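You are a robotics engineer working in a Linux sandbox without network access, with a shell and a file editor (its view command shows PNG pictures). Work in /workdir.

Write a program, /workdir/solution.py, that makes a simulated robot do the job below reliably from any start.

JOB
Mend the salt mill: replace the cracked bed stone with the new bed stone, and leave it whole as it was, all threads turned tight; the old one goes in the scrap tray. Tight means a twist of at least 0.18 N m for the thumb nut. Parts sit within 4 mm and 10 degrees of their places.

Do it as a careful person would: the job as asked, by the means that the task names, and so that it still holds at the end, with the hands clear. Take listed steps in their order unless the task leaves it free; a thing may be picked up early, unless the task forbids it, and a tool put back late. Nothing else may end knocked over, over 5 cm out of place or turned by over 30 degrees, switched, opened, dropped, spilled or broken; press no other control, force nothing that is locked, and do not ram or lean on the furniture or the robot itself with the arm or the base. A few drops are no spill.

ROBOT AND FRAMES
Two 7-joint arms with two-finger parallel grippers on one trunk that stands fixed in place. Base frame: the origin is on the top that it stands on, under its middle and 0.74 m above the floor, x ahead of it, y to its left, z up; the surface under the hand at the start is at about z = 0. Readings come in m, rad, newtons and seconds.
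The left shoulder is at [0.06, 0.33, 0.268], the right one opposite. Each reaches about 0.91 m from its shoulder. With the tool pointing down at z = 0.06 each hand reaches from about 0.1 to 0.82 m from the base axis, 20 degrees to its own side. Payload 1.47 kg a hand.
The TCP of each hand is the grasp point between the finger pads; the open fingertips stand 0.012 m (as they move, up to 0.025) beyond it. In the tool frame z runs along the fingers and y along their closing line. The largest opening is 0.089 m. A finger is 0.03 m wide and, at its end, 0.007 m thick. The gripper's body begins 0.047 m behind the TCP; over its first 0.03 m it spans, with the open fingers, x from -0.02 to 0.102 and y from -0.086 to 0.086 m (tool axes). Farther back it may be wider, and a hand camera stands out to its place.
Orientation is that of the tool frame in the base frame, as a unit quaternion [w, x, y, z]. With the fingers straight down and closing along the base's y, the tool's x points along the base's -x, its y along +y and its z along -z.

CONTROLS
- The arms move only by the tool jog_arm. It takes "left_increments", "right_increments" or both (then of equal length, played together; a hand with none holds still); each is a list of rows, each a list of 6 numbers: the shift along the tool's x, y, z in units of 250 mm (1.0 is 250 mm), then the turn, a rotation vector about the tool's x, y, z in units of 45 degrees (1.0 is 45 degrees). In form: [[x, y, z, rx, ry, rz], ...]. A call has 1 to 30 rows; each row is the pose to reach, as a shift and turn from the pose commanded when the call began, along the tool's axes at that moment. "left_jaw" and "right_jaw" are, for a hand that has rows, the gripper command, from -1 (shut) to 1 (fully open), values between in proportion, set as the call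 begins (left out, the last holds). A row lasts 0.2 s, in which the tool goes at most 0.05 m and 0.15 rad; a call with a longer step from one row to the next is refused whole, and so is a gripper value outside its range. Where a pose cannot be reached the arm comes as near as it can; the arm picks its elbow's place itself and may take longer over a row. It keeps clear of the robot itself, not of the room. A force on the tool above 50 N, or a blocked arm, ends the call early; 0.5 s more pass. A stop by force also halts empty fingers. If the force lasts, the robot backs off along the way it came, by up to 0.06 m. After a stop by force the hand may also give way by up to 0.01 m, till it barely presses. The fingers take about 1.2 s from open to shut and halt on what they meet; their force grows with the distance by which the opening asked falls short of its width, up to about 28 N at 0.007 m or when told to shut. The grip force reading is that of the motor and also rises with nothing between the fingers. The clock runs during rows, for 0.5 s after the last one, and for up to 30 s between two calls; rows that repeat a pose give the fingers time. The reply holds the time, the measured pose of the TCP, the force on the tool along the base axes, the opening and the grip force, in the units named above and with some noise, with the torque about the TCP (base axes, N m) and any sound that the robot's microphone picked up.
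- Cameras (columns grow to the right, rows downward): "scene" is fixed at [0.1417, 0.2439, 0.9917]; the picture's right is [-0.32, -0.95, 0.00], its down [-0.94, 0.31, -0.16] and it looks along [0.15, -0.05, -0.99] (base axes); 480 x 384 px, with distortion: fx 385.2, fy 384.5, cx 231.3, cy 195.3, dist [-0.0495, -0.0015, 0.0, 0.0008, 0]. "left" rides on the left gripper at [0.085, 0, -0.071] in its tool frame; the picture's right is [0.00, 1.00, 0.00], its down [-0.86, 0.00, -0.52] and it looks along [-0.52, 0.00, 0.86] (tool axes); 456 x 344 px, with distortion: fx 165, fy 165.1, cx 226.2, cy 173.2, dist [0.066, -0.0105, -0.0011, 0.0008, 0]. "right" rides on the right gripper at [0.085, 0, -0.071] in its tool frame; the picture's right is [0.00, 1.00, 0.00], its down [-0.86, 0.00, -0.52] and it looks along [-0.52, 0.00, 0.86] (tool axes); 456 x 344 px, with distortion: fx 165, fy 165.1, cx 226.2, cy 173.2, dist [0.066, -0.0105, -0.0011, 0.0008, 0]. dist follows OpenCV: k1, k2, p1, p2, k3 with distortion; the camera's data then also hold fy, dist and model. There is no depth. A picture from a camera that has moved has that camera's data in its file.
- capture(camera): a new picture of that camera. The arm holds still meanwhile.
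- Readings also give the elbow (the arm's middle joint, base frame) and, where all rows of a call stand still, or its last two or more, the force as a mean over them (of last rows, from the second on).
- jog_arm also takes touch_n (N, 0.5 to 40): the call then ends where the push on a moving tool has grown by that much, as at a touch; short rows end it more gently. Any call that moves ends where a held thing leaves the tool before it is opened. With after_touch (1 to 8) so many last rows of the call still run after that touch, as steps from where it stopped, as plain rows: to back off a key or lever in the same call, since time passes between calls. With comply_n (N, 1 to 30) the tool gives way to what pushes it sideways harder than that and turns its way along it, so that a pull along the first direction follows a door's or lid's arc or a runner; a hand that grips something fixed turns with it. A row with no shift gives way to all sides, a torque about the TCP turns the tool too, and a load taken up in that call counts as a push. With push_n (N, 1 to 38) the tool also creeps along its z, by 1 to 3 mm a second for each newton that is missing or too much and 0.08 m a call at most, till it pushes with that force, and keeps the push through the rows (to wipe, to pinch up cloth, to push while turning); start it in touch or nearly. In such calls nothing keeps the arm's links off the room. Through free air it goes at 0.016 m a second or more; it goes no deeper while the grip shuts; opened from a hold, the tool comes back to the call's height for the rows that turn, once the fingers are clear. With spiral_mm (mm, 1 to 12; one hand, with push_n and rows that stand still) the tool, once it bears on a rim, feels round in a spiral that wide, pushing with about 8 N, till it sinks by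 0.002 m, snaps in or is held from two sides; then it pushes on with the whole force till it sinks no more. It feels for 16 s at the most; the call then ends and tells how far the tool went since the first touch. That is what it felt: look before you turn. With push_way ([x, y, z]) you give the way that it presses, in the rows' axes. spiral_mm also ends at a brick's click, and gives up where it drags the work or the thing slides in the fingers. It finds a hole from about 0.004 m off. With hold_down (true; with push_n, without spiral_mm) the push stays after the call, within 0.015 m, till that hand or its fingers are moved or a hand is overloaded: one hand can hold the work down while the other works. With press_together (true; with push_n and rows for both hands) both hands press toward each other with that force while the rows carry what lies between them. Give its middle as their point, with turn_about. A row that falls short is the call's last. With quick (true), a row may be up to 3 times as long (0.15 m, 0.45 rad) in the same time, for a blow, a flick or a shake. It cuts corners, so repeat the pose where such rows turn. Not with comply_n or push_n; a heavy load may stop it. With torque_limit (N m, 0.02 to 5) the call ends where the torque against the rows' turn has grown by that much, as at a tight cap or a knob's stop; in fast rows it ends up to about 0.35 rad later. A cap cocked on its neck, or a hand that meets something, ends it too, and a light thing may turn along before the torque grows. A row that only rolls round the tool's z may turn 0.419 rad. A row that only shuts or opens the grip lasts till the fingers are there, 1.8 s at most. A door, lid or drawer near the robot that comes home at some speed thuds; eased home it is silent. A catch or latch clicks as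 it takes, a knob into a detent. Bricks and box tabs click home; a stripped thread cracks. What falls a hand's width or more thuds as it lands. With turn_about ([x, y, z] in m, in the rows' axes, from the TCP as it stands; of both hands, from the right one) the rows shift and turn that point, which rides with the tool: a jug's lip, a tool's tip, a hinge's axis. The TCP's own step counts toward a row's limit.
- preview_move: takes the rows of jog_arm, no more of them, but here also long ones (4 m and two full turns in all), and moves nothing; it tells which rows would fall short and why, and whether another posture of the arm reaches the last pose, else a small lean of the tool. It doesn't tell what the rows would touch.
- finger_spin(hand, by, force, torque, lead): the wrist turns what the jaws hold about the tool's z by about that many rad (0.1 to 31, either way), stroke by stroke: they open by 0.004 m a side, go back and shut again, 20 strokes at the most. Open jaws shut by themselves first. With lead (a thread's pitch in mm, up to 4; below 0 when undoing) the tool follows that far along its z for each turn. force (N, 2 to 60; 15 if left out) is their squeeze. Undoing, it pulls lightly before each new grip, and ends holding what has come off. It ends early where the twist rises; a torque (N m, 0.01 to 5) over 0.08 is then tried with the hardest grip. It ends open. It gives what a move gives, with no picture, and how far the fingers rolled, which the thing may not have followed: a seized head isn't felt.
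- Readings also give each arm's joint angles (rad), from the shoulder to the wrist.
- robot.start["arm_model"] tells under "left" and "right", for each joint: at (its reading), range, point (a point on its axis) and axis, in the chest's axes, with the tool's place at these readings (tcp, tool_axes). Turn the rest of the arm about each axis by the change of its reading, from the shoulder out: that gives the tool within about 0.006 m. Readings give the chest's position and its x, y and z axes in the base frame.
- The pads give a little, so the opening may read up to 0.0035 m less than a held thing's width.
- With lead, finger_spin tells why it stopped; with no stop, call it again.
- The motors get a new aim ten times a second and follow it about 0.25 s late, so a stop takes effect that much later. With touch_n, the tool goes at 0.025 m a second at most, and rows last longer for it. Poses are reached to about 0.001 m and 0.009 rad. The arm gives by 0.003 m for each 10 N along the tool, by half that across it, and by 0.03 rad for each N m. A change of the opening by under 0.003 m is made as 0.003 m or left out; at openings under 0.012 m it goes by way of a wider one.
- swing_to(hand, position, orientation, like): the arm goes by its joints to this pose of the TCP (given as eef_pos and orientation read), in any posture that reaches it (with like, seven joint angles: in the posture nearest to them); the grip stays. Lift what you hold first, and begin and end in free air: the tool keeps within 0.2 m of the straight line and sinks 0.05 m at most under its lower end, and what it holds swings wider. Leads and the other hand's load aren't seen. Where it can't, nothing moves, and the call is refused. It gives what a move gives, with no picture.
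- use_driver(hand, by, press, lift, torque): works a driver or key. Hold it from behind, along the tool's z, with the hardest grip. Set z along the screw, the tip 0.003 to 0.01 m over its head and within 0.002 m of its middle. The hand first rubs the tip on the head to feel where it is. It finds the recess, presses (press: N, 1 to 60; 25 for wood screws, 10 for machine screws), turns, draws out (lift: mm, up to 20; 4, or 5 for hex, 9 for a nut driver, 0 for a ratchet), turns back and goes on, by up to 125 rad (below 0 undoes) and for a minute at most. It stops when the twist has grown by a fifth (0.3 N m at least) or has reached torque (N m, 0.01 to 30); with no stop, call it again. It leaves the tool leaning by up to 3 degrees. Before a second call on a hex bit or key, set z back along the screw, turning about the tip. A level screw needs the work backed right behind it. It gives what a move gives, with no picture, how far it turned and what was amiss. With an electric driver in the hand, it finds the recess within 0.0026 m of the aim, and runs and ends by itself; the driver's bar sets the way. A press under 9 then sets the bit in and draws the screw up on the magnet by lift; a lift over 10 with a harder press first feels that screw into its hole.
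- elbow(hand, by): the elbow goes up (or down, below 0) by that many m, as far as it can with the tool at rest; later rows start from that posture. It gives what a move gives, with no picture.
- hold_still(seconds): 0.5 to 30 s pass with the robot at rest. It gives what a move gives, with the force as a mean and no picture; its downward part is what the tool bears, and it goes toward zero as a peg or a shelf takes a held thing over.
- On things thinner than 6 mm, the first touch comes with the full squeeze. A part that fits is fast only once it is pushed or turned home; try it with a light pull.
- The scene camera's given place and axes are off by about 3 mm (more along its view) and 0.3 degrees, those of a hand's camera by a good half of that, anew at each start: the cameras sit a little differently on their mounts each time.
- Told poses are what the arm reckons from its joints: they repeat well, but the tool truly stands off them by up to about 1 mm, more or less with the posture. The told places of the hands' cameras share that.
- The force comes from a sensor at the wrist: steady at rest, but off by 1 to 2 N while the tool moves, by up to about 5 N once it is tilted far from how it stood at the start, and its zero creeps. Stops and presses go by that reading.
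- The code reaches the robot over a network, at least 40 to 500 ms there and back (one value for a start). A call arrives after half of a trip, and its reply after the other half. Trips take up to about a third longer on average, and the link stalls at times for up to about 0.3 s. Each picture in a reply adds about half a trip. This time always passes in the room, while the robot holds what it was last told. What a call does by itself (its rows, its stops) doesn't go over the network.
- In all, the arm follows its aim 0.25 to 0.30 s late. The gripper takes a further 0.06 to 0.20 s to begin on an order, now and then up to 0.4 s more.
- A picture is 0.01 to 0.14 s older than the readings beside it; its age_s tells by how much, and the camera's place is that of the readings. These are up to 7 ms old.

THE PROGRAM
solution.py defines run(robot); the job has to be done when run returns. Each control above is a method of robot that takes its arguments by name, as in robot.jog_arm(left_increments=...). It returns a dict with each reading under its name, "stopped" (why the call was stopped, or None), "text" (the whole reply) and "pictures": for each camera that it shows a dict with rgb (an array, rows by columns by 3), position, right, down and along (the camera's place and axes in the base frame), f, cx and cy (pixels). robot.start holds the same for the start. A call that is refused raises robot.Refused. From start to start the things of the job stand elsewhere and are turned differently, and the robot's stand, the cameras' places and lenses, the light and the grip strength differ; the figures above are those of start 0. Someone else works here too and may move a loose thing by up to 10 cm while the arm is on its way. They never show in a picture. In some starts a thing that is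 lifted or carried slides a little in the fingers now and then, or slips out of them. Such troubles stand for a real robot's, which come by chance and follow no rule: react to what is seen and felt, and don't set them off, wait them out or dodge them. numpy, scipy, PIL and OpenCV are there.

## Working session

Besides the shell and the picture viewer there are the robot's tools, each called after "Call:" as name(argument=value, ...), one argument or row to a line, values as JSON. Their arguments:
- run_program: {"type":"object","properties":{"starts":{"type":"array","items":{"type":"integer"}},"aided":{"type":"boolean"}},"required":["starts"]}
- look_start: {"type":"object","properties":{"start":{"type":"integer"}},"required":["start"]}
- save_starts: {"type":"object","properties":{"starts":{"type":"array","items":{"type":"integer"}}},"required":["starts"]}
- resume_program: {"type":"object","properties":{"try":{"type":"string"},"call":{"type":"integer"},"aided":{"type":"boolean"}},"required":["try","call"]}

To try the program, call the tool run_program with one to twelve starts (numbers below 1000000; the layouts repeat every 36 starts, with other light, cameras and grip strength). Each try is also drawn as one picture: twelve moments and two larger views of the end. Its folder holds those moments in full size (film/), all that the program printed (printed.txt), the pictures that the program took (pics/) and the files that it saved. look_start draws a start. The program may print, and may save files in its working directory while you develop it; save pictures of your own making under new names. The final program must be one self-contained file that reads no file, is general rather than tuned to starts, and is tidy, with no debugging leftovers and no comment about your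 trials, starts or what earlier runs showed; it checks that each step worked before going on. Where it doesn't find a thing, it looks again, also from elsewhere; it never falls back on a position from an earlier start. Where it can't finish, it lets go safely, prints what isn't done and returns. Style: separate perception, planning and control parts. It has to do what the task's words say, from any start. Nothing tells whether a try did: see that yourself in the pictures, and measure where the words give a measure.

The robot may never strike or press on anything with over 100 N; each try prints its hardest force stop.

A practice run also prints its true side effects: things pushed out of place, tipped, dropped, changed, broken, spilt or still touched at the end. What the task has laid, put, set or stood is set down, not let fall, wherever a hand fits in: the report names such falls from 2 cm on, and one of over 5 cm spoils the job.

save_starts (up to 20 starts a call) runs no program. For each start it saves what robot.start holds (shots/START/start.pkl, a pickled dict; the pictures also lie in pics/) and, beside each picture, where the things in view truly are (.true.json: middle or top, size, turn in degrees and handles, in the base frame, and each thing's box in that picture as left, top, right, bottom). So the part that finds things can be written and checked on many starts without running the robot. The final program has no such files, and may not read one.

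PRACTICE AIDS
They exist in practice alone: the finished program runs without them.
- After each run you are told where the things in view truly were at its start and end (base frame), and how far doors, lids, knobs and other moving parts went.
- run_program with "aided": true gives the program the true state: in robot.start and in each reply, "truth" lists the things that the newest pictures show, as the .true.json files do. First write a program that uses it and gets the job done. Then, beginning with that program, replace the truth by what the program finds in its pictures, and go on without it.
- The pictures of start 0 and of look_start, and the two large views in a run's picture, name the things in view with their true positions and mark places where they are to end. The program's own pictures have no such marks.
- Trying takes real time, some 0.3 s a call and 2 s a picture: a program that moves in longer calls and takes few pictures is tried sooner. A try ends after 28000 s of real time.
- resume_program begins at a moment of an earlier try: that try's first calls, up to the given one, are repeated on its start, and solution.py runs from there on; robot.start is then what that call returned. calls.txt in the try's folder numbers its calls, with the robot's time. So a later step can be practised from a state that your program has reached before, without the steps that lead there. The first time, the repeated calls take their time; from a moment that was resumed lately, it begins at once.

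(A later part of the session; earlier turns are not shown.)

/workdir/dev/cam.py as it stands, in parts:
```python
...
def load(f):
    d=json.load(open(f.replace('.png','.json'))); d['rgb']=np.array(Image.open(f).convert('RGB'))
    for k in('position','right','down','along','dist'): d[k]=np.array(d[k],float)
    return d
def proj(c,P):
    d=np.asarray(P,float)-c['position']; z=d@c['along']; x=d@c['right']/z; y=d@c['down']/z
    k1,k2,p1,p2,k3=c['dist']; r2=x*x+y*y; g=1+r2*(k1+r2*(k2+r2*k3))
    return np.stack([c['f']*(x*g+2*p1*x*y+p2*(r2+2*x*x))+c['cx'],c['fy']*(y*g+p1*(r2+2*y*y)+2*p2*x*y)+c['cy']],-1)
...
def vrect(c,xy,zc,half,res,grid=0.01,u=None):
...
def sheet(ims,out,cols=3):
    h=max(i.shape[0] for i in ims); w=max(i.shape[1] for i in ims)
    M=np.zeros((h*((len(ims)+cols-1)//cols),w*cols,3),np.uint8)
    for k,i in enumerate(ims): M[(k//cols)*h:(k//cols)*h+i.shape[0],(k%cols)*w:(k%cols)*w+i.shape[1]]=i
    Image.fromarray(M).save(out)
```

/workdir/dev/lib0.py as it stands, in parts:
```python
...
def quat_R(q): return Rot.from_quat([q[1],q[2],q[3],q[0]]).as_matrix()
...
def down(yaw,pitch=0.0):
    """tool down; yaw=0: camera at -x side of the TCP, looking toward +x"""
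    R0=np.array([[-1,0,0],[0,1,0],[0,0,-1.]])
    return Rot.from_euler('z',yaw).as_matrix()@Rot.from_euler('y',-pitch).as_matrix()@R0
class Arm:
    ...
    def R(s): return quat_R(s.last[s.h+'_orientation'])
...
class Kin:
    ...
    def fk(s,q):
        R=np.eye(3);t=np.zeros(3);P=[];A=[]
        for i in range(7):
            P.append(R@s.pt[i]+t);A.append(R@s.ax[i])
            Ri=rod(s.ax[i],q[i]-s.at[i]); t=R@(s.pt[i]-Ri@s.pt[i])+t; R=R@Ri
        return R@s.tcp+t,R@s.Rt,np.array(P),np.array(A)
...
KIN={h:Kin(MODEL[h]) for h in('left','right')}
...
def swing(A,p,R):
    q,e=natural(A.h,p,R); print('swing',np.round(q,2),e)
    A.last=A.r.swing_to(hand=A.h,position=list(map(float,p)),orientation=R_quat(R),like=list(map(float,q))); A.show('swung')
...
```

```bash
cd /workdir; cat runs/019_start33/printed.txt | cut -c1-200 | head -36; grep -h -i -n "spin\|rolled\|nut" runs/004_start33/printed.txt | cut -c1-420 | head -12
```

```text
start t 798.9 p [0.3397, 0.3501, 0.1252] rv [1.9000e-03 5.8000e-03 2.6619e+00] F [-0.8, 0.4, 0.8] T [-0.05, -0.11, 0.0] g 0.042 | ['taken']
[0.665, -0.686, -0.778, 2.805, -0.572, 0.949, -1.679] None
shut t 800.7 p [0.3397, 0.3501, 0.1253] rv [1.9000e-03 5.8000e-03 2.6619e+00] F [-1.12, 0.52, 0.99] T [-0.07, -0.14, 0.01] g 0.0269 | []
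      nut [0.34, 0.35, 0.107] 137.0
roll -0.04 t 802.0 q7 -1.646 Tz -0.2 z 0.1253 F [-1.0, 0.3, 1.0] gap 0.0269 None
roll -0.04 t 803.2 q7 -1.611 Tz -0.2 z 0.1253 F [-0.8, 0.7, 0.8] gap 0.0269 None
roll -0.04 t 804.3 q7 -1.58 Tz -0.2 z 0.1253 F [-0.6, 0.9, 0.8] gap 0.0269 None
roll -0.04 t 805.4 q7 -1.545 Tz -0.2 z 0.1253 F [-0.8, 0.5, 0.9] gap 0.0269 None
roll -0.04 t 806.5 q7 -1.511 Tz -0.19 z 0.1253 F [-0.8, 0.2, 1.2] gap 0.0273 None
roll -0.04 t 807.6 q7 -1.473 Tz -0.19 z 0.1253 F [-0.6, 0.4, 0.9] gap 0.0273 None
roll -0.04 t 808.8 q7 -1.44 Tz -0.18 z 0.1253 F [-1.2, 0.9, 1.1] gap 0.0273 None
roll -0.04 t 809.9 q7 -1.405 Tz -0.18 z 0.1253 F [-0.8, 1.0, 1.3] gap 0.0273 None
      nut [0.34, 0.35, 0.107] 155.0
roll -0.20 t 811.5 q7 -1.234 Tz -0.17 z 0.1253 F [-1.0, 0.6, 1.1] gap 0.0273 None
roll -0.20 t 812.8 q7 -1.061 Tz -0.13 z 0.1254 F [-0.5, 0.9, 1.0] gap 0.0273 None
roll -0.20 t 814.1 q7 -0.883 Tz -0.14 z 0.1254 F [-0.9, 0.6, 1.3] gap 0.0273 None
roll -0.20 t 815.4 q7 -0.714 Tz -0.1 z 0.1254 F [-0.5, 0.8, 1.1] gap 0.0273 None
roll -0.20 t 816.7 q7 -0.538 Tz -0.12 z 0.1254 F [-1.1, 0.6, 0.8] gap 0.0273 None
      nut [0.34, 0.35, 0.107] -148.0
roll 0.20 t 818.3 q7 -0.696 Tz 0.11 z 0.1254 F [-1.4, 0.3, 1.3] gap 0.0273 None
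roll 0.20 t 819.6 q7 -0.871 Tz 0.16 z 0.1254 F [-1.0, 0.1, 1.0] gap 0.0273 None
roll 0.20 t 821.0 q7 -1.049 Tz 0.14 z 0.1253 F [-1.3, 0.2, 1.1] gap 0.0269 None
roll 0.20 t 822.3 q7 -1.222 Tz 0.19 z 0.1253 F [-1.6, 0.1, 0.9] gap 0.0269 None
roll 0.20 t 823.6 q7 -1.4 Tz 0.2 z 0.1253 F [-0.9, -0.4, 1.1] gap 0.0269 None
      nut [0.34, 0.35, 0.107] 156.0
roll 0.04 t 825.0 q7 -1.436 Tz 0.23 z 0.1253 F [-1.1, 0.4, 1.1] gap 0.0269 None
roll 0.04 t 826.2 q7 -1.47 Tz 0.2 z 0.1253 F [-0.6, 0.4, 1.3] gap 0.0269 None
roll 0.04 t 827.3 q7 -1.492 Tz 0.2 z 0.1253 F [-0.9, -0.1, 1.2] gap 0.0269 None
roll 0.04 t 828.4 q7 -1.532 Tz 0.24 z 0.1253 F [-1.4, 1.0, 1.0] gap 0.0269 None
roll 0.04 t 829.6 q7 -1.566 Tz 0.23 z 0.1253 F [-1.2, 0.6, 1.0] gap 0.0269 None
roll 0.04 t 830.7 q7 -1.599 Tz 0.26 z 0.1252 F [-1.9, 0.8, 1.6] gap 0.0269 None
      nut [0.34, 0.35, 0.107] 143.0
roll 0.04 t 832.1 q7 -1.635 Tz 0.22 z 0.1252 F [-0.9, 0.2, 1.2] gap 0.0269 None
roll 0.04 t 833.2 q7 -1.667 Tz 0.22 z 0.1252 F [-1.4, 0.3, 1.2] gap 0.0269 None
roll 0.04 t 834.3 q7 -1.7 Tz 0.23 z 0.1252 F [-1.5, 0.8, 0.9] gap 0.0269 None
roll 0.04 t 835.4 q7 -1.737 Tz 0.23 z 0.1252 F [-0.7, 0.4, 1.1] gap 0.0269 None
2:   | time: 44.0 / left_eef_pos: [0.3396, 0.3501, 0.128] / left_orientation: [0.001, 0.383, 0.924, -0.006] / left_force: [-0.5, 0.1, 0.0] / left_mean force: [-0.36, 0.1, -0.23] / left_wrist_torque: [-0.03, -0.07, -0.01] / left_finger_gap: 0.0412 / left_grip_force: 0.1 / left_joint angles: [-0.724, -0.642, 0.675, 2.806, 0.501, 0.932, 1.883] / fingers rolled: -6.283 / strokes: 3
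7:       {'name': 'thumb nut', 'centre': [0.34, 0.35, 0.109], 'size': [0.028, 0.028, 0.016], 'yaw': -90.0, 'tilt': 0, 'foot_top_z': [0.101, 0.117]}
8:   | time: 78.0 / left_eef_pos: [0.3405, 0.3498, 0.1292] / left_orientation: [0.004, 0.386, 0.922, -0.004] / left_force: [-0.4, -0.2, -0.3] / left_mean force: [-0.41, -0.4, -0.24] / left_wrist_torque: [0.03, -0.05, -0.02] / left_finger_gap: 0.0412 / left_grip_force: 0.2 / left_joint angles: [-0.609, -0.604, 0.562, 2.815, 0.414, 0.897, 1.951] / fingers rolled: -6.283 / strokes: 3
13:       {'name': 'thumb nut', 'centre': [0.34, 0.35, 0.11], 'size': [0.028, 0.028, 0.016], 'yaw': -90.0, 'tilt': 0, 'foot_top_z': [0.102, 0.118]}
14:   | time: 111.6 / left_eef_pos: [0.3399, 0.3498, 0.1299] / left_orientation: [0.007, 0.384, 0.923, -0.002] / left_force: [0.0, -0.5, -0.3] / left_mean force: [-0.03, -0.42, -0.25] / left_wrist_torque: [0.07, 0.0, -0.01] / left_finger_gap: 0.0412 / left_grip_force: 0.1 / left_joint angles: [-0.536, -0.595, 0.489, 2.826, 0.363, 0.88, 1.997] / fingers rolled: -6.283 / strokes: 3
19:       {'name': 'thumb nut', 'centre': [0.34, 0.35, 0.111], 'size': [0.028, 0.028, 0.016], 'yaw': -90.0, 'tilt': 0, 'foot_top_z': [0.103, 0.119]}
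20:   | time: 145.9 / left_eef_pos: [0.3395, 0.3499, 0.131] / left_orientation: [0.011, 0.383, 0.923, 0.004] / left_force: [0.4, 0.0, -0.1] / left_mean force: [0.28, -0.14, 0.0] / left_wrist_torque: [0.0, 0.06, -0.02] / left_finger_gap: 0.0412 / left_grip_force: 0.0 / left_joint angles: [-0.508, -0.609, 0.466, 2.838, 0.351, 0.867, 2.012] / fingers rolled: -6.283 / strokes: 3
25:       {'name': 'thumb nut', 'centre': [0.34, 0.35, 0.112], 'size': [0.028, 0.028, 0.016], 'yaw': -90.0, 'tilt': 0, 'foot_top_z': [0.104, 0.12]}
```

```bash
cd /workdir; cat > dev/t.py <<'EOF'
import sys; sys.path.insert(0,'dev')
from lib0 import *
np.set_printoptions(precision=4,suppress=True)
for h in('left','right'):
    k=KIN[h]; t,R,P,A=k.fk(np.zeros(7)); print(h,t,R,P,A,sep='\n')
import pickle
for s in range(0,36,1):
    d=pickle.load(open(f'shots/{s}/start.pkl','rb'))
    out=[]
    for h in('left','right'):
        c=d['pictures'][h]; R=quat_R(d[h+'_orientation']); p=np.array(d[h+'_eef_pos'])
        out+= [R.T@(np.array(c['position'])-p),R.T@np.array(c['along'])]
    print(s,*out,round(c['f'],1), np.round(d['left_joint angles'],1),np.round(d['right_joint angles'],1))
print(d.keys()); print({k:v for k,v in d['pictures']['left'].items() if k!='rgb'})
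print({k:(v if k not in('left','right') else list(v)) for k,v in d['arm_model'].items()})
EOF
python3 dev/t.py
```

```text
left
[-0.041   0.33    1.1503]
[[-1.      0.0002  0.    ]
 [-0.0002 -1.      0.0001]
 [ 0.      0.0001  1.    ]]
[[ 0.06    0.33    0.268 ]
 [ 0.06    0.33    0.268 ]
 [ 0.06    0.33    0.561 ]
 [ 0.1125  0.33    0.561 ]
 [ 0.035   0.3301  0.9035]
 [ 0.035   0.3301  0.9035]
 [-0.041   0.33    1.0005]]
[[ 0.      0.     -1.    ]
 [-0.0001  1.      0.    ]
 [ 0.0001 -0.     -1.    ]
 [-0.0001  1.     -0.    ]
 [ 0.     -0.0001 -1.    ]
 [-0.0001  1.     -0.0001]
 [-0.     -0.0001 -1.    ]]
right
[-0.0412 -0.3301  1.1503]
[[-1.     -0.0001 -0.0002]
 [ 0.0001 -1.     -0.0001]
 [-0.0002 -0.0001  1.    ]]
[[ 0.06   -0.33    0.268 ]
 [ 0.06   -0.33    0.268 ]
 [ 0.06   -0.33    0.561 ]
 [ 0.1125 -0.33    0.561 ]
 [ 0.0349 -0.33    0.9035]
 [ 0.0349 -0.33    0.9035]
 [-0.0411 -0.3301  1.0005]]
[[ 0.      0.      1.    ]
 [ 0.      1.      0.    ]
 [-0.0001  0.      1.    ]
 [ 0.0001  1.      0.    ]
 [-0.0001  0.      1.    ]
 [ 0.0001  1.      0.    ]
 [-0.0002 -0.0001  1.    ]]
0 [ 0.0857  0.0003 -0.0699] [-0.5175 -0.0007  0.8557] [ 0.0849  0.0003 -0.0715] [-0.5174 -0.0002  0.8557] 165.0 [ 1.2 -0.9 -0.6  2.  -0.5  1.9 -2.5] [ 0.8  0.1  0.1  1.7 -0.   1.4 -2.3]
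1 [ 0.0843  0.     -0.0697] [-0.5164  0.0007  0.8563] [ 0.0847 -0.0005 -0.071 ] [-0.5176 -0.0005  0.8557] 165.0 [ 0.9 -0.3 -0.2  2.1 -0.1  1.3 -2.5] [ 1.1 -0.7 -0.4  2.2 -0.3  1.6 -2.4]
2 [ 0.084  -0.0001 -0.0692] [-0.5179 -0.0002  0.8555] [ 0.085  -0.0004 -0.0717] [-0.5175  0.      0.8557] 165.0 [-0.8 -0.4  0.1  2.   0.   1.5  2.5] [ 0.8  0.1  0.1  1.6 -0.   1.4 -2.3]
3 [ 0.0846  0.0009 -0.0697] [-0.5164  0.0004  0.8564] [ 0.0847  0.0001 -0.0715] [-0.5159 -0.0006  0.8566] 165.0 [-0.7 -0.6  0.2  2.2  0.1  1.5  2.6] [ 0.8  0.1  0.1  1.7 -0.   1.4 -2.3]
4 [ 0.0862 -0.0003 -0.0695] [-0.5182  0.0001  0.8552] [ 0.085  -0.     -0.0712] [-0.5179  0.0005  0.8554] 165.0 [-1.5 -0.3 -0.   2.  -0.   1.4  1.6] [ 0.8 -0.1  0.1  1.8  0.   1.5 -2.2]
5 [ 0.0856 -0.0003 -0.0697] [-0.5177 -0.0018  0.8555] [ 0.0855  0.0004 -0.0713] [-0.5187 -0.0019  0.8549] 165.0 [-1.  -0.5  0.3  2.1  0.2  1.5  2.4] [ 0.7  0.   0.1  1.5 -0.   1.6 -2.3]
6 [ 0.085  -0.0012 -0.0693] [-0.5169  0.0002  0.8561] [ 0.0853  0.     -0.0715] [-0.5167 -0.001   0.8562] 165.0 [-1.1 -0.4  0.5  2.1  0.2  1.3  2.4] [ 0.6  0.2  0.2  1.4 -0.   1.5 -2.4]
7 [ 0.0863  0.     -0.069 ] [-0.5159 -0.0007  0.8566] [ 0.085   0.0006 -0.0716] [-0.5171 -0.0011  0.8559] 165.0 [-0.8 -0.6  0.4  2.2  0.2  1.5  2.7] [ 0.7  0.1  0.1  1.7 -0.   1.3 -2.3]
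8 [ 0.0852  0.0009 -0.0695] [-0.5179  0.0002  0.8554] [ 0.0847  0.0002 -0.0712] [-0.5176 -0.      0.8556] 165.0 [-0.8 -0.6  0.4  2.2  0.2  1.4  2.7] [ 0.8  0.1  0.1  1.6 -0.   1.5 -2.3]
9 [ 0.084  -0.0007 -0.0689] [-0.5161  0.0014  0.8566] [ 0.0851 -0.0006 -0.0718] [-0.5149  0.0006  0.8572] 165.0 [-0.8 -0.5  0.3  2.2  0.2  1.5  2.6] [ 0.7 -0.   0.1  1.6  0.   1.5 -2.3]
10 [ 0.0859 -0.0006 -0.0696] [-0.5177  0.0008  0.8556] [ 0.0852  0.0003 -0.0714] [-0.5171  0.0022  0.856 ] 165.0 [-1.  -0.6  0.6  2.2  0.3  1.5  2.6] [ 0.9 -0.1  0.1  1.7  0.   1.5 -2.2]
11 [ 0.0858 -0.0008 -0.0692] [-0.5186 -0.0009  0.855 ] [ 0.0851  0.0003 -0.0714] [-0.5174 -0.0005  0.8558] 165.0 [ 0.9 -0.4 -0.3  2.1 -0.1  1.4 -2.5] [ 1.2 -0.6 -0.8  2.  -0.5  1.6 -2.7]
12 [ 0.0841 -0.0006 -0.0695] [-0.5163  0.0004  0.8564] [ 0.0853 -0.0003 -0.0714] [-0.5171  0.0006  0.8559] 165.0 [-0.9 -0.5  0.3  2.2  0.2  1.4  2.5] [ 0.6  0.2  0.1  1.4 -0.   1.5 -2.4]
13 [ 0.0842 -0.0007 -0.069 ] [-0.5167 -0.0012  0.8561] [ 0.0854 -0.0003 -0.0716] [-0.5169  0.      0.856 ] 165.0 [-0.9 -0.8  0.5  2.3  0.3  1.6  2.6] [ 0.9 -0.   0.1  1.7  0.   1.5 -2.2]
14 [ 0.0859 -0.0002 -0.0694] [-0.5177  0.      0.8555] [ 0.0854  0.0002 -0.0715] [-0.5178 -0.0002  0.8555] 165.0 [-1.  -0.5  0.6  2.2  0.3  1.4  2.7] [ 0.6  0.2  0.1  1.4 -0.   1.6 -2.4]
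15 [ 0.0861 -0.0002 -0.0693] [-0.5153  0.0004  0.857 ] [ 0.0853  0.0004 -0.0716] [-0.5161  0.0004  0.8565] 165.0 [-1.  -0.2  0.6  1.7  0.1  1.6  2.6] [ 0.8  0.1  0.1  1.6 -0.   1.5 -2.2]
16 [ 0.0843  0.0008 -0.0693] [-0.5168  0.0012  0.8561] [ 0.0846 -0.0002 -0.0716] [-0.5161  0.0021  0.8564] 165.0 [ 0.4  0.1  0.3  1.6 -0.   1.4 -2.5] [ 1.3 -0.9 -0.7  2.2 -0.5  1.7 -2.4]
17 [ 0.0847 -0.0006 -0.0695] [-0.5163  0.0003  0.8564] [ 0.0855 -0.0002 -0.0717] [-0.5162 -0.0004  0.8565] 165.0 [-0.6 -0.4  0.1  1.9  0.   1.6  2.6] [ 0.9 -0.1  0.1  1.7  0.   1.5 -2.2]
18 [ 0.0853  0.0009 -0.0696] [-0.5174 -0.0012  0.8558] [ 0.0849  0.0001 -0.0714] [-0.517  -0.0004  0.856 ] 165.0 [-1.  -0.4  0.3  2.1  0.1  1.5  2.4] [ 0.7  0.   0.1  1.7 -0.   1.4 -2.3]
19 [ 0.0861 -0.0004 -0.0692] [-0.5172  0.0003  0.8559] [ 0.0852  0.0004 -0.0721] [-0.5167  0.0002  0.8562] 165.0 [-0.7 -0.5  0.2  2.1  0.1  1.5  2.6] [ 0.8  0.2  0.1  1.5 -0.   1.5 -2.2]
20 [ 0.0853  0.0011 -0.0695] [-0.5169 -0.0012  0.856 ] [ 0.085  -0.0001 -0.0715] [-0.517  -0.0008  0.856 ] 165.0 [-0.7 -0.6  0.3  2.3  0.2  1.5  2.7] [ 0.9 -0.   0.1  1.6  0.   1.6 -2.2]
21 [ 0.0858  0.001  -0.0697] [-0.5165 -0.0008  0.8563] [ 0.0845  0.0001 -0.0714] [-0.5169 -0.0008  0.856 ] 165.0 [ 1.1 -0.9 -0.5  2.1 -0.4  1.9 -2.5] [ 0.4  0.1  0.2  1.7 -0.   1.4 -2.5]
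22 [ 0.0847 -0.0008 -0.0691] [-0.5159  0.0004  0.8567] [ 0.0855  0.0001 -0.0714] [-0.5154  0.0011  0.857 ] 165.0 [-0.8 -0.6  0.2  2.2  0.1  1.5  2.6] [ 0.8  0.1  0.1  1.6 -0.   1.4 -2.3]
23 [ 0.0851 -0.001  -0.0695] [-0.5172 -0.0014  0.8559] [ 0.0857 -0.0001 -0.0715] [-0.5173 -0.0008  0.8558] 165.0 [ 1.1 -0.4 -0.4  2.  -0.2  1.5 -2.4] [ 1.  -0.3 -0.3  1.9 -0.1  1.6 -2.4]
24 [ 0.0841 -0.0004 -0.0693] [-0.5165  0.0024  0.8563] [ 0.0851 -0.0005 -0.0716] [-0.5159  0.0006  0.8566] 165.0 [-1.  -0.6  0.6  2.1  0.3  1.5  2.6] [ 0.8  0.1  0.1  1.6 -0.   1.4 -2.2]
25 [ 0.0845  0.0011 -0.0691] [-0.5176  0.0005  0.8556] [ 0.0846 -0.0001 -0.0718] [-0.5173  0.0004  0.8558] 165.0 [-0.6 -0.6  0.3  2.3  0.2  1.5  2.7] [ 0.9 -0.1  0.1  1.6  0.   1.6 -2.2]
26 [ 0.0852 -0.0008 -0.0699] [-0.5174  0.0001  0.8557] [ 0.0853 -0.     -0.0714] [-0.5164  0.0009  0.8563] 165.0 [-1.5 -0.3 -0.   1.9 -0.   1.5  1.6] [ 0.9 -0.1  0.1  1.6  0.   1.6 -2.2]
27 [ 0.0854 -0.0008 -0.0696] [-0.5158 -0.0011  0.8567] [ 0.0852 -0.0001 -0.0711] [-0.5172 -0.0016  0.8559] 165.0 [ 0.9 -0.4 -0.2  2.  -0.1  1.5 -2.5] [ 1.  -0.7 -0.4  2.1 -0.2  1.6 -2.4]
28 [ 0.086  -0.0005 -0.0695] [-0.5164  0.0011  0.8564] [ 0.0851  0.0005 -0.0715] [-0.5168 -0.0005  0.8561] 165.0 [ 0.9 -0.4 -0.3  2.1 -0.1  1.5 -2.5] [ 1.4 -0.7 -0.9  2.  -0.6  1.7 -2.6]
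29 [ 0.0851 -0.0011 -0.069 ] [-0.5176  0.0012  0.8556] [ 0.0855 -0.0001 -0.0715] [-0.5182 -0.0006  0.8553] 165.0 [-0.9 -0.5  0.2  2.   0.1  1.6  2.5] [ 0.8  0.1  0.1  1.7 -0.   1.4 -2.2]
30 [ 0.0866 -0.0007 -0.0686] [-0.5186  0.0004  0.855 ] [ 0.0852  0.0003 -0.0716] [-0.5187  0.0014  0.8549] 165.0 [-0.8 -0.3  0.2  2.   0.1  1.5  2.5] [ 0.8  0.1  0.1  1.6 -0.   1.4 -2.2]
31 [ 0.0861  0.0001 -0.0692] [-0.5168  0.001   0.8561] [ 0.0855  0.0007 -0.0719] [-0.5163  0.0015  0.8564] 165.0 [ 0.8 -0.2 -0.1  2.  -0.   1.3 -2.4] [-1.2 -0.5  0.8  2.1  0.3  1.5  2.6]
32 [ 0.0859  0.001  -0.0698] [-0.5165  0.0003  0.8563] [ 0.0849  0.0001 -0.0713] [-0.5162  0.0007  0.8566] 165.0 [-1.  -0.3  0.5  1.9  0.1  1.5  2.6] [ 0.6  0.2  0.1  1.5 -0.   1.4 -2.4]
33 [ 0.085   0.001  -0.0694] [-0.5162 -0.0004  0.8565] [ 0.0846  0.0001 -0.0716] [-0.5174 -0.0014  0.8558] 165.0 [-1.5 -0.3  0.2  1.9  0.1  1.5  1.8] [ 0.7  0.1  0.1  1.5 -0.   1.6 -2.3]
34 [ 0.0843 -0.0001 -0.0694] [-0.516   0.0007  0.8566] [ 0.0847  0.0001 -0.0713] [-0.5168 -0.0002  0.8562] 165.0 [-1.1 -0.4  0.5  1.9  0.2  1.6  2.6] [ 0.5  0.2  0.2  1.6 -0.   1.4 -2.4]
35 [ 0.0841 -0.0006 -0.0693] [-0.5168  0.0008  0.8561] [ 0.085  -0.0005 -0.0714] [-0.5169  0.0014  0.856 ] 165.0 [-1.2 -0.3  0.5  1.8  0.2  1.6  2.5] [ 0.6  0.2  0.2  1.4 -0.   1.5 -2.4]
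dict_keys(['stopped', 'text', 'time', 'left_eef_pos', 'left_orientation', 'left_force', 'left_wrist_torque', 'left_finger_gap', 'left_grip_force', 'left_joint angles', 'left_elbow', 'right_eef_pos', 'right_orientation', 'right_force', 'right_wrist_torque', 'right_finger_gap', 'right_grip_force', 'right_joint angles', 'right_elbow', 'chest position', 'chest axes', 'pictures', 'arm_model'])
{'position': array([0.314 , 0.5156, 0.4678]), 'right': array([0.0003, 1.    , 0.0011]), 'down': array([ 0.8561, -0.0009,  0.5168]), 'along': array([ 0.5168,  0.0008, -0.8561]), 'f': 165.0, 'cx': 226.2, 'cy': 173.2, 'fy': 165.1, 'dist': array([ 0.066 , -0.0105, -0.0011,  0.0008,  0.    ]), 'model': 'radial', 'age_s': 0.108}
{'left': ['at', 'range', 'point', 'axis', 'slides', 'tcp', 'tool_axes'], 'right': ['at', 'range', 'point', 'axis', 'slides', 'tcp', 'tool_axes']}
```

```bash
cd /workdir; cat > dev/t.py <<'EOF'
import sys; sys.path.insert(0,'dev')
from cam import *
ims=[]
for s in (1,29,4,11,9,31):
    c=load(f'shots/{s}/pics/000_scene.png')
    ims.append(vrect(c,(0,0),0.15,0.2,0.0007,0.05))
    print(s,c['position'],np.degrees(np.arctan2(-c['position'][1],-c['position'][0])))
sheet(ims,'dev/m0.png',3)
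EOF
python3 dev/t.py
```

```text
1 [ 0.7319 -0.6395  0.3511] 138.8545579223439
29 [-0.3349  1.0877  0.9055] -72.88653711758728
4 [-0.2791 -0.3925  0.7035] 54.58402196700577
11 [-0.5748 -0.0115  1.0851] 1.1461613967164817
9 [-0.1421 -0.4043  0.683 ] 70.63486932852217
31 [ 0.4245 -0.106   1.0596] 165.97963673663173
```

View /workdir/dev/m0.png

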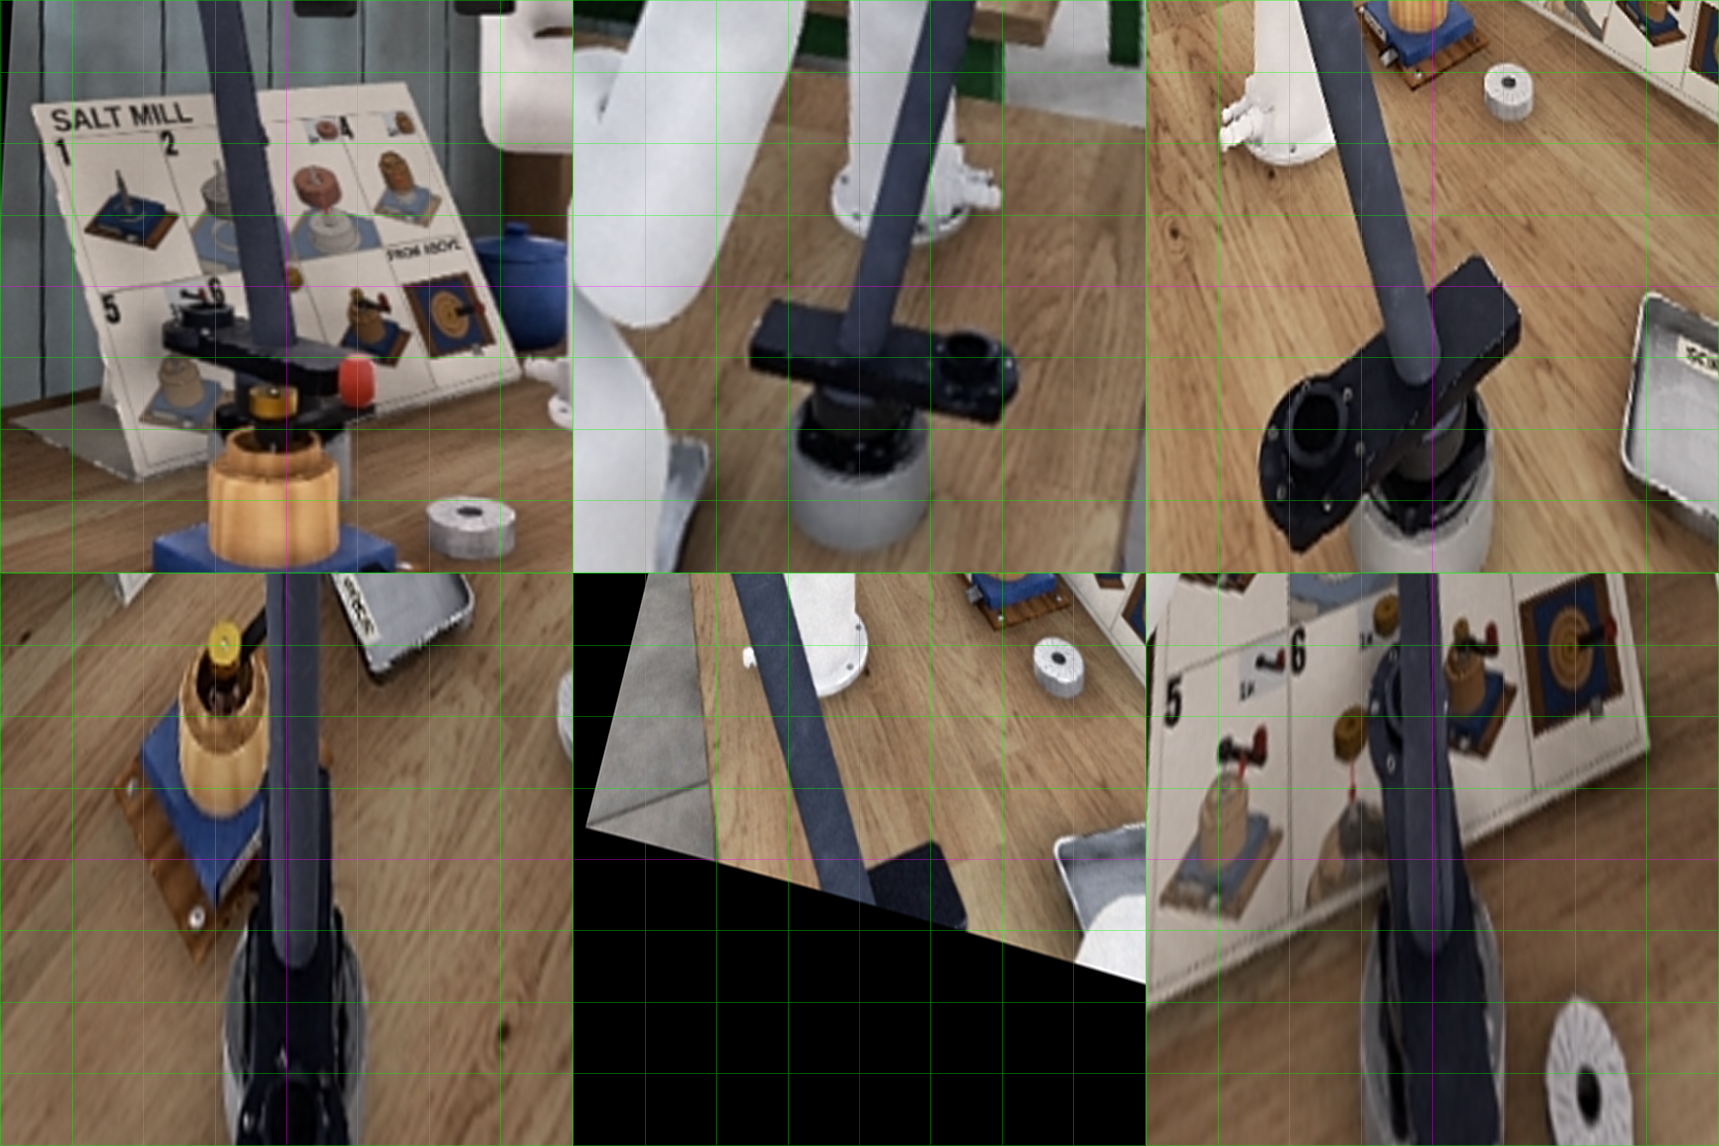

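```bash
cd /workdir; cat > dev/e3.py <<'EOF'
def prev(robot,A,poses):
    R0=A.R; rows=[list(map(float,np.r_[R0.T@(np.array(p)-A.p)/0.25,Rot.from_matrix(R0.T@R).as_rotvec()/(np.pi/4)])) for p,R in poses]
    t=time.time()
    try: r=robot.preview_move(**{A.h+'_increments':rows})
    except robot.Refused as e: print('REFUSED',e); return
    print(round(time.time()-t,2),{k:v for k,v in r.items() if k not in('truth',)})
def run(robot):
    L=Arm(robot,'left'); Rt=Arm(robot,'right')
    print([k for k in dir(robot) if not k.startswith('_')])
    swing(Rt,[0.3,-0.5,0.4],down(-np.pi/2))
    swing(L,[0.134,0.064,0.33],down(np.pi))
    prev(robot,L,[([0.134,0.064,0.127],down(np.pi))])
    prev(robot,L,[([0.134,0.064,z],down(np.pi)) for z in (0.25,0.2,0.15,0.127,0.1,0.073,0.05,0.03)])
    prev(robot,L,[([0.134,0.064,0.127],down(np.pi+0.25*k)) for k in range(13)])
    prev(robot,L,[([0.134,0.064,0.127],down(np.pi-0.25*k)) for k in range(13)])
    prev(robot,L,[([0.134-0.01*k,0.064,0.127],down(np.pi)) for k in range(13)])
    prev(robot,L,[([0.9,0.064,0.127],down(np.pi))])
    rows=[[0,0,0.8,0,0,0]]+[[0,0,0.8,0,0,0.25*k/(np.pi/4)] for k in range(1,26)]
    print(robot.preview_move(left_increments=rows))
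    rows=[[0,0,0.8,0,0,0]]+[[0,0,0.8,0,0,-0.25*k/(np.pi/4)] for k in range(1,26)]
    print(robot.preview_move(left_increments=rows))
    try: print(robot.swing_to(hand='left',position=[0.02,0.0,0.33],orientation=[0,0,1,0]))
    except robot.Refused as e: print('REFUSED',e)
    try: print(robot.swing_to(hand='left',position=[1.2,0.0,0.33],orientation=[0,0,1,0]))
    except robot.Refused as e: print('REFUSED',e)
EOF
cat dev/lib0.py dev/e3.py > solution.py
```

```text
(no output)
```

Call:
run_program(
  starts=[23],
  aided=true,
)

```text
start 23: the program ran to its end; ended at 11 s after 12 calls; force stops 0; side effects: none; picture: runs/020_start23/film.png
truly, at the start (base frame, m): new bed stone middle [0.319, -0.06, 0.01], turned 61.0 degrees; runner stone middle [0.134, 0.064, 0.056], turned -45.0 degrees; wooden hopper middle [0.134, 0.064, 0.057], turned -45.0 degrees; mill crank middle [0.159, 0.039, 0.106], turned -45.0 degrees; thumb nut middle [0.134, 0.064, 0.108], turned -45.0 degrees; scrap top [0.271, -0.187, 0.004], turned -40.0 degrees; leaflet middle [0.5, 0.037, 0.133], turned -51.0 degrees; scrap tray middle [0.271, -0.187, 0.01], turned -40.0 degrees
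truly, at the end (base frame, m): new bed stone middle [0.319, -0.06, 0.01], turned 61.0 degrees; runner stone middle [0.134, 0.064, 0.056], turned -45.0 degrees; wooden hopper middle [0.134, 0.064, 0.057], turned -45.0 degrees; mill crank middle [0.159, 0.039, 0.106], turned -45.0 degrees; thumb nut middle [0.134, 0.064, 0.108], turned -45.0 degrees; scrap top [0.271, -0.187, 0.004], turned -40.0 degrees; scrap tray middle [0.271, -0.187, 0.01], turned -40.0 degrees; leaflet middle [0.5, 0.037, 0.133], turned -51.0 degrees
_z': [0.046, 0.066]}, {'name': 'wooden hopper', 'centre': [0.134, 0.064, 0.057], 'size': [0.077, 0.077, 0.061], 'yaw': -45.0, 'tilt': 0, 'foot_top_z': [0.026, 0.087]}, {'name': 'mill crank', 'centre': [0.159, 0.039, 0.106], 'size': [0.093, 0.024, 0.036], 'yaw': -45.0, 'tilt': 0, 'foot_top_z': [0.088, 0.124]}, {'name': 'thumb nut', 'centre': [0.134, 0.064, 0.108], 'size': [0.028, 0.028, 0.016], 'yaw': -45.0, 'tilt': 0, 'foot_top_z': [0.1, 0.116]}, {'name': 'scrap', 'top': [0.271, -0.187, 0.004], 'size': [0.114, 0.114], 'yaw': -40.0}, {'name': 'scrap tray', 'centre': [0.271, -0.187, 0.01], 'size': [0.12, 0.12, 0.02], 'yaw': -40.0, 'tilt': 0, 'foot_top_z': [0.0, 0.02]}, {'name': 'leaflet', 'centre': [0.5, 0.037, 0.133], 'size': [0.42, 0.193, 0.265], 'yaw': -51.0, 'tilt': 0, 'foot_top_z': [0.0, 0.265]}], 'pictures': {}}
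{'stopped': None, 'text': 'left hand would fall short: row 13, 14, 15, 16, 17, 18, 19, 20, 21, 22, 23, 24, 25, 26 (row 13: joint 2, 7 at its end (1 is at the shoulder); short by 0.001 m and 0.122 rad; another posture of the arm reaches the last pose)', 'left hand would fall short': 'row 13, 14, 15, 16, 17, 18, 19, 20, 21, 22, 23, 24, 25, 26 (row 13: joint 2, 7 at its end (1 is at the shoulder); short by 0.001 m and 0.122 rad; another posture of the arm reaches the last pose)', 'truth': [{'name': 'new bed stone', 'centre': [0.319, -0.06, 0.01], 'size': [0.056, 0.056, 0.02], 'yaw': 61.0, 'tilt': 0, 'foot_top_z': [0.0, 0.02]}, {'name': 'runner stone', 'centre': [0.134, 0.064, 0.056], 'size': [0.055, 0.055, 0.02], 'yaw': -45.0, 'tilt': 0, 'foot_top_z': [0.046, 0.066]}, {'name': 'wooden hopper', 'centre': [0.134, 0.064, 0.057], 'size': [0.077, 0.077, 0.061], 'yaw': -45.0, 'tilt': 0, 'foot_top_z': [0.026, 0.087]}, {'name': 'mill crank', 'centre': [0.159, 0.039, 0.106], 'size': [0.093, 0.024, 0.036], 'yaw': -45.0, 'tilt': 0, 'foot_top_z': [0.088, 0.124]}, {'name': 'thumb nut', 'centre': [0.134, 0.064, 0.108], 'size': [0.028, 0.028, 0.016], 'yaw': -45.0, 'tilt': 0, 'foot_top_z': [0.1, 0.116]}, {'name': 'scrap', 'top': [0.271, -0.187, 0.004], 'size': [0.114, 0.114], 'yaw': -40.0}, {'name': 'scrap tray', 'centre': [0.271, -0.187, 0.01], 'size': [0.12, 0.12, 0.02], 'yaw': -40.0, 'tilt': 0, 'foot_top_z': [0.0, 0.02]}, {'name': 'leaflet', 'centre': [0.5, 0.037, 0.133], 'size': [0.42, 0.193, 0.265], 'yaw': -51.0, 'tilt': 0, 'foot_top_z': [0.0, 0.265]}], 'pictures': {}}
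REFUSED it found no way there; nothing moved
REFUSED it found no way there; nothing moved
```

```bash
cd /workdir; sed -e "s/'truth': .*//" runs/020_start23/printed.txt | cut -c1-700; cat runs/020_start23/calls.txt
```

```text
['Refused', 'start']
swing [-0.62 -0.58  0.    2.07  0.    1.65 -2.19] 7.657861115460624e-07
swung t 2.6 p [0.2998, -0.5, 0.3999] q [0.001, 0.708, 0.706, -0.001] F [0.1, 0.3, -0.1] T [-0.05, 0.02, 0.0] gap 0.0889 0.1 j [-0.572, -0.583, -0.028, 2.072, -0.017, 1.651, -2.166] stop None
swing [ 1.3  -0.7   0.    2.35  0.    1.49  1.3 ] 1.849853144547691e-06
swung t 7.7 p [0.1337, 0.0642, 0.3294] q [0.0, 1.0, 0.001, -0.002] F [-0.1, 0.2, -0.1] T [-0.03, 0.0, 0.0] gap 0.0889 0.1 j [1.223, -0.696, 0.051, 2.346, 0.035, 1.492, 1.26] stop None
0.31 {'stopped': None, 'text': 'every row is in reach', 'every row is in reach': '', 'pictures': {}}
0.17 {'stopped': None, 'text': 'every row is in reach', 'every row is in reach': '', 'pictures': {}}
0.49 {'stopped': None, 'text': 'left hand would fall short: row 13 (row 13: joint 2, 7 at its end (1 is at the shoulder); short by 0.002 m and 0.122 rad; another posture of the arm reaches the last pose)', 'left hand would fall short': 'row 13 (row 13: joint 2, 7 at its end (1 is at the shoulder); short by 0.002 m and 0.122 rad; another posture of the arm reaches the last pose)', 'pictures': {}}
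0.18 {'stopped': None, 'text': 'every row is in reach', 'every row is in reach': '', 'pictures': {}}
0.45 {'stopped': None, 'text': "left hand would fall short: row 13 (row 13: the arm would meet the robot's body; short by 0.011 m and 0.0 rad; no clear posture reaches the last pose from here)", 'left hand would fall short': "row 13 (row 13: the arm would meet the robot's body; short by 0.011 m and 0.0 rad; no clear posture reaches the last pose from here)", 'pictures': {}}
0.43 {'stopped': None, 'text': 'left hand would fall short: row 1 (row 1: the arm is stretched; short by 0.194 m and 0.0 rad; no clear posture reaches the last pose from here)', 'left hand would fall short': 'row 1 (row 1: the arm is stretched; short by 0.194 m and 0.0 rad; no clear posture reaches the last pose from here)', 'pictures': {}}
{'stopped': None, 'text': 'left hand would fall short: row 24, 25, 26 (row 24: joint 2, 7 at its end (1 is at the shoulder); short by 0.002 m and 0.279 rad; another posture of the arm reaches the last pose)', 'left hand would fall short': 'row 24, 25, 26 (row 24: joint 2, 7 at its end (1 is at the shoulder); short by 0.002 m and 0.279 rad; another posture of the arm reaches the last pose)', 
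{'stopped': None, 'text': 'left hand would fall short: row 13, 14, 15, 16, 17, 18, 19, 20, 21, 22, 23, 24, 25, 26 (row 13: joint 2, 7 at its end (1 is at the shoulder); short by 0.001 m and 0.122 rad; another posture of the arm reaches the last pose)', 'left hand would fall short': 'row 13, 14, 15, 16, 17, 18, 19, 20, 21, 22, 23, 24, 25, 26 (row 13: joint 2, 7 at its end (1 is at the shoulder); short by 0.001 m and 0.122 rad; another posture of the arm reaches the last pose)', 
REFUSED it found no way there; nothing moved
REFUSED it found no way there; nothing moved
1 2.6 s swing_to
2 7.7 s swing_to
3 7.9 s preview_move
4 8.2 s preview_move
5 8.5 s preview_move
6 8.7 s preview_move
7 9.2 s preview_move
8 9.5 s preview_move
9 9.7 s preview_move
10 10.0 s preview_move
```

```bash
cd /workdir; cat > dev/t.py <<'EOF'
import sys; sys.path.insert(0,'dev')
from lib0 import *
np.set_printoptions(precision=3,suppress=True)
k=KIN['left']
def track(q,poses):
    q=np.array(q,float)
    for p,R in poses:
        for _ in range(4):
            t,Q,P,A=k.fk(q); e=np.r_[p-t,Rot.from_matrix(R@Q.T).as_rotvec()]
            J=np.r_[np.cross(A,t-P).T,A.T]
            q+=np.linalg.pinv(J)@e
    return q
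q=[-0.143,-0.529,0.07,2.836,0.063,0.829,2.581]
t,R,_,_=k.fk(np.array(q))
print(track(q,[(t,R@Rot.from_euler('z',a).as_matrix()) for a in np.linspace(0,5.4,55)]))
print([0.888,-0.871,-0.981,2.779,-0.791,1.1,-2.149])
EOF
python3 dev/t.py; grep -h -o "p \[[^]]*\] q \[[^]]*\].* j \[[^]]*\]" runs/01[0-3]*/printed.txt | sed -e 's/F \[.*gap/gap/' | head -40
```

```text
[ 0.868 -0.864 -0.966  2.781 -0.772  1.087 -2.16 ]
[0.888, -0.871, -0.981, 2.779, -0.791, 1.1, -2.149]
p [0.3403, 0.3189, 0.2497] q [0.001, 0.707, 0.707, 0.001] gap 0.0888 0.0 j [0.014, -0.689, 0.019, 2.571, 0.014, 1.258, 1.595]
p [0.3389, 0.3501, 0.1354] q [-0.002, 0.705, 0.709, -0.002] gap 0.0888 0.0 j [-0.054, -0.539, -0.017, 2.819, -0.012, 0.869, 1.517]
p [0.3403, 0.3493, 0.1357] q [0.001, 0.384, 0.924, 0.0] gap 0.0888 0.1 j [-0.211, -0.546, 0.15, 2.819, 0.103, 0.866, 2.204]
p [0.3404, 0.3502, 0.1344] q [0.0, 0.0, 1.0, -0.001] gap 0.0888 0.1 j [-0.351, -0.557, 0.291, 2.817, 0.201, 0.871, 2.911]
p [0.3398, 0.3488, 0.1199] q [0.002, 0.705, 0.71, -0.002] gap 0.0888 0.2 j [-0.054, -0.503, -0.017, 2.845, -0.005, 0.799, 1.511]
p [0.3406, 0.3505, 0.1201] q [0.0, 0.383, 0.924, 0.001] gap 0.0888 0.2 j [-0.211, -0.506, 0.152, 2.843, 0.101, 0.799, 2.206]
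p [0.3398, 0.3499, 0.1204] q [0.001, -0.001, 1.0, 0.002] gap 0.0888 0.1 j [-0.342, -0.522, 0.297, 2.841, 0.199, 0.812, 2.922]
p [0.3404, 0.3444, 0.1458] q [-0.213, 0.674, 0.675, 0.212] gap 0.0888 0.0 j [-0.183, -0.452, 0.538, 2.742, -0.419, 1.023, 2.121]
```

```bash
cd /workdir; cat > dev/t2.py <<'EOF'
import sys; sys.path.insert(0,'dev')
from cam import *
import json,glob,pickle
from lib0 import KIN,quat_R
def T(s):
    d={}
    for f in glob.glob(f'shots/{s}/pics/*.true.json'):
        for t in json.load(open(f))['things']: d[t['name']]=t
    return d
def tip(g):
    y=0.035465-(0.0888-g)/2
    return 0.012+np.sqrt(0.055**2-y*y)-0.042039
def hand(g):
    t=tip(g);B=[]
    for s in(1,-1):
        B+=[(0.011,s*(g/2+0.004),t-0.004,0.005),(-0.011,s*(g/2+0.004),t-0.004,0.005),(0,s*(g/2+0.006),t-0.028,0.017),(0,s*(g/2+0.02),t-0.06,0.022),(0,s*0.025,-0.09,0.04),(0,s*0.015,-0.125,0.042)]
    B+=[(0,0,-0.17,0.045),(0.09,0,-0.078,0.03),(0.055,0,-0.11,0.022)]
    return np.array(B)
ims=[]
for s in (1,2,29,11,9,4):
    c=load(f'shots/{s}/pics/000_scene.png'); S=2; im=cv2.resize(c['rgb'],None,fx=S,fy=S,interpolation=cv2.INTER_CUBIC)
    d=pickle.load(open(f'shots/{s}/start.pkl','rb'))
    def ball(p,r,col=(255,0,0)):
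        z=(p-c['position'])@c['along']
        if z>0.1:
            u=proj(c,p)
            if np.abs(u).max()<900: cv2.circle(im,tuple(int(v) for v in (u+0.5)*S),int(S*c['f']*r/z),col,1)
    for h in('left','right'):
        R=quat_R(d[h+'_orientation']); p=np.array(d[h+'_eef_pos'])
        for b in hand(0.0888): ball(p+R@b[:3],b[3])
        t,Q,P,A=KIN[h].fk(np.array(d[h+'_joint angles']))
        foot=P[0]*[1,1,0]; W=P[5]; up=A[4]*np.sign(A[4]@(W-P[3])); zt=Q[:,2]
        for a,b,r,n in((foot,P[0],0.06,4),(P[0],P[2],0.07,4),(P[3],P[3],0.07,1),(W-0.3*up,W,0.055,5),(P[6]-0.097*zt,P[6]-0.03*zt,0.05,2)):
            for k in np.linspace(0,1,n): ball(a+(b-a)*k,r,(0,160,0))
    L=T(s).get('leaflet')
    if L:
        y=np.radians(L['yaw']); u=np.array([np.cos(y),np.sin(y),0]); v=np.array([-u[1],u[0],0]); o=np.array(L['centre'])*[1,1,0]
        for sg in(1,-1):
            pts=[o+sg*0.21*u-0.0965*v,o+sg*0.21*u+0.038*v+[0,0,0.265],o+sg*0.21*u+0.0965*v]
            cv2.polylines(im,[((proj(c,np.array(pts))+0.5)*S).astype(np.int32)],True,(255,0,255),1)
    for z in np.arange(0.11,0.9,0.08): ball(np.array([-0.25*(z-0.11),0,z]),0.018,(255,255,0))
    ims.append(im)
sheet(ims,'dev/m0.png',2)
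EOF
python3 dev/t2.py
```

```text
(no output)
```

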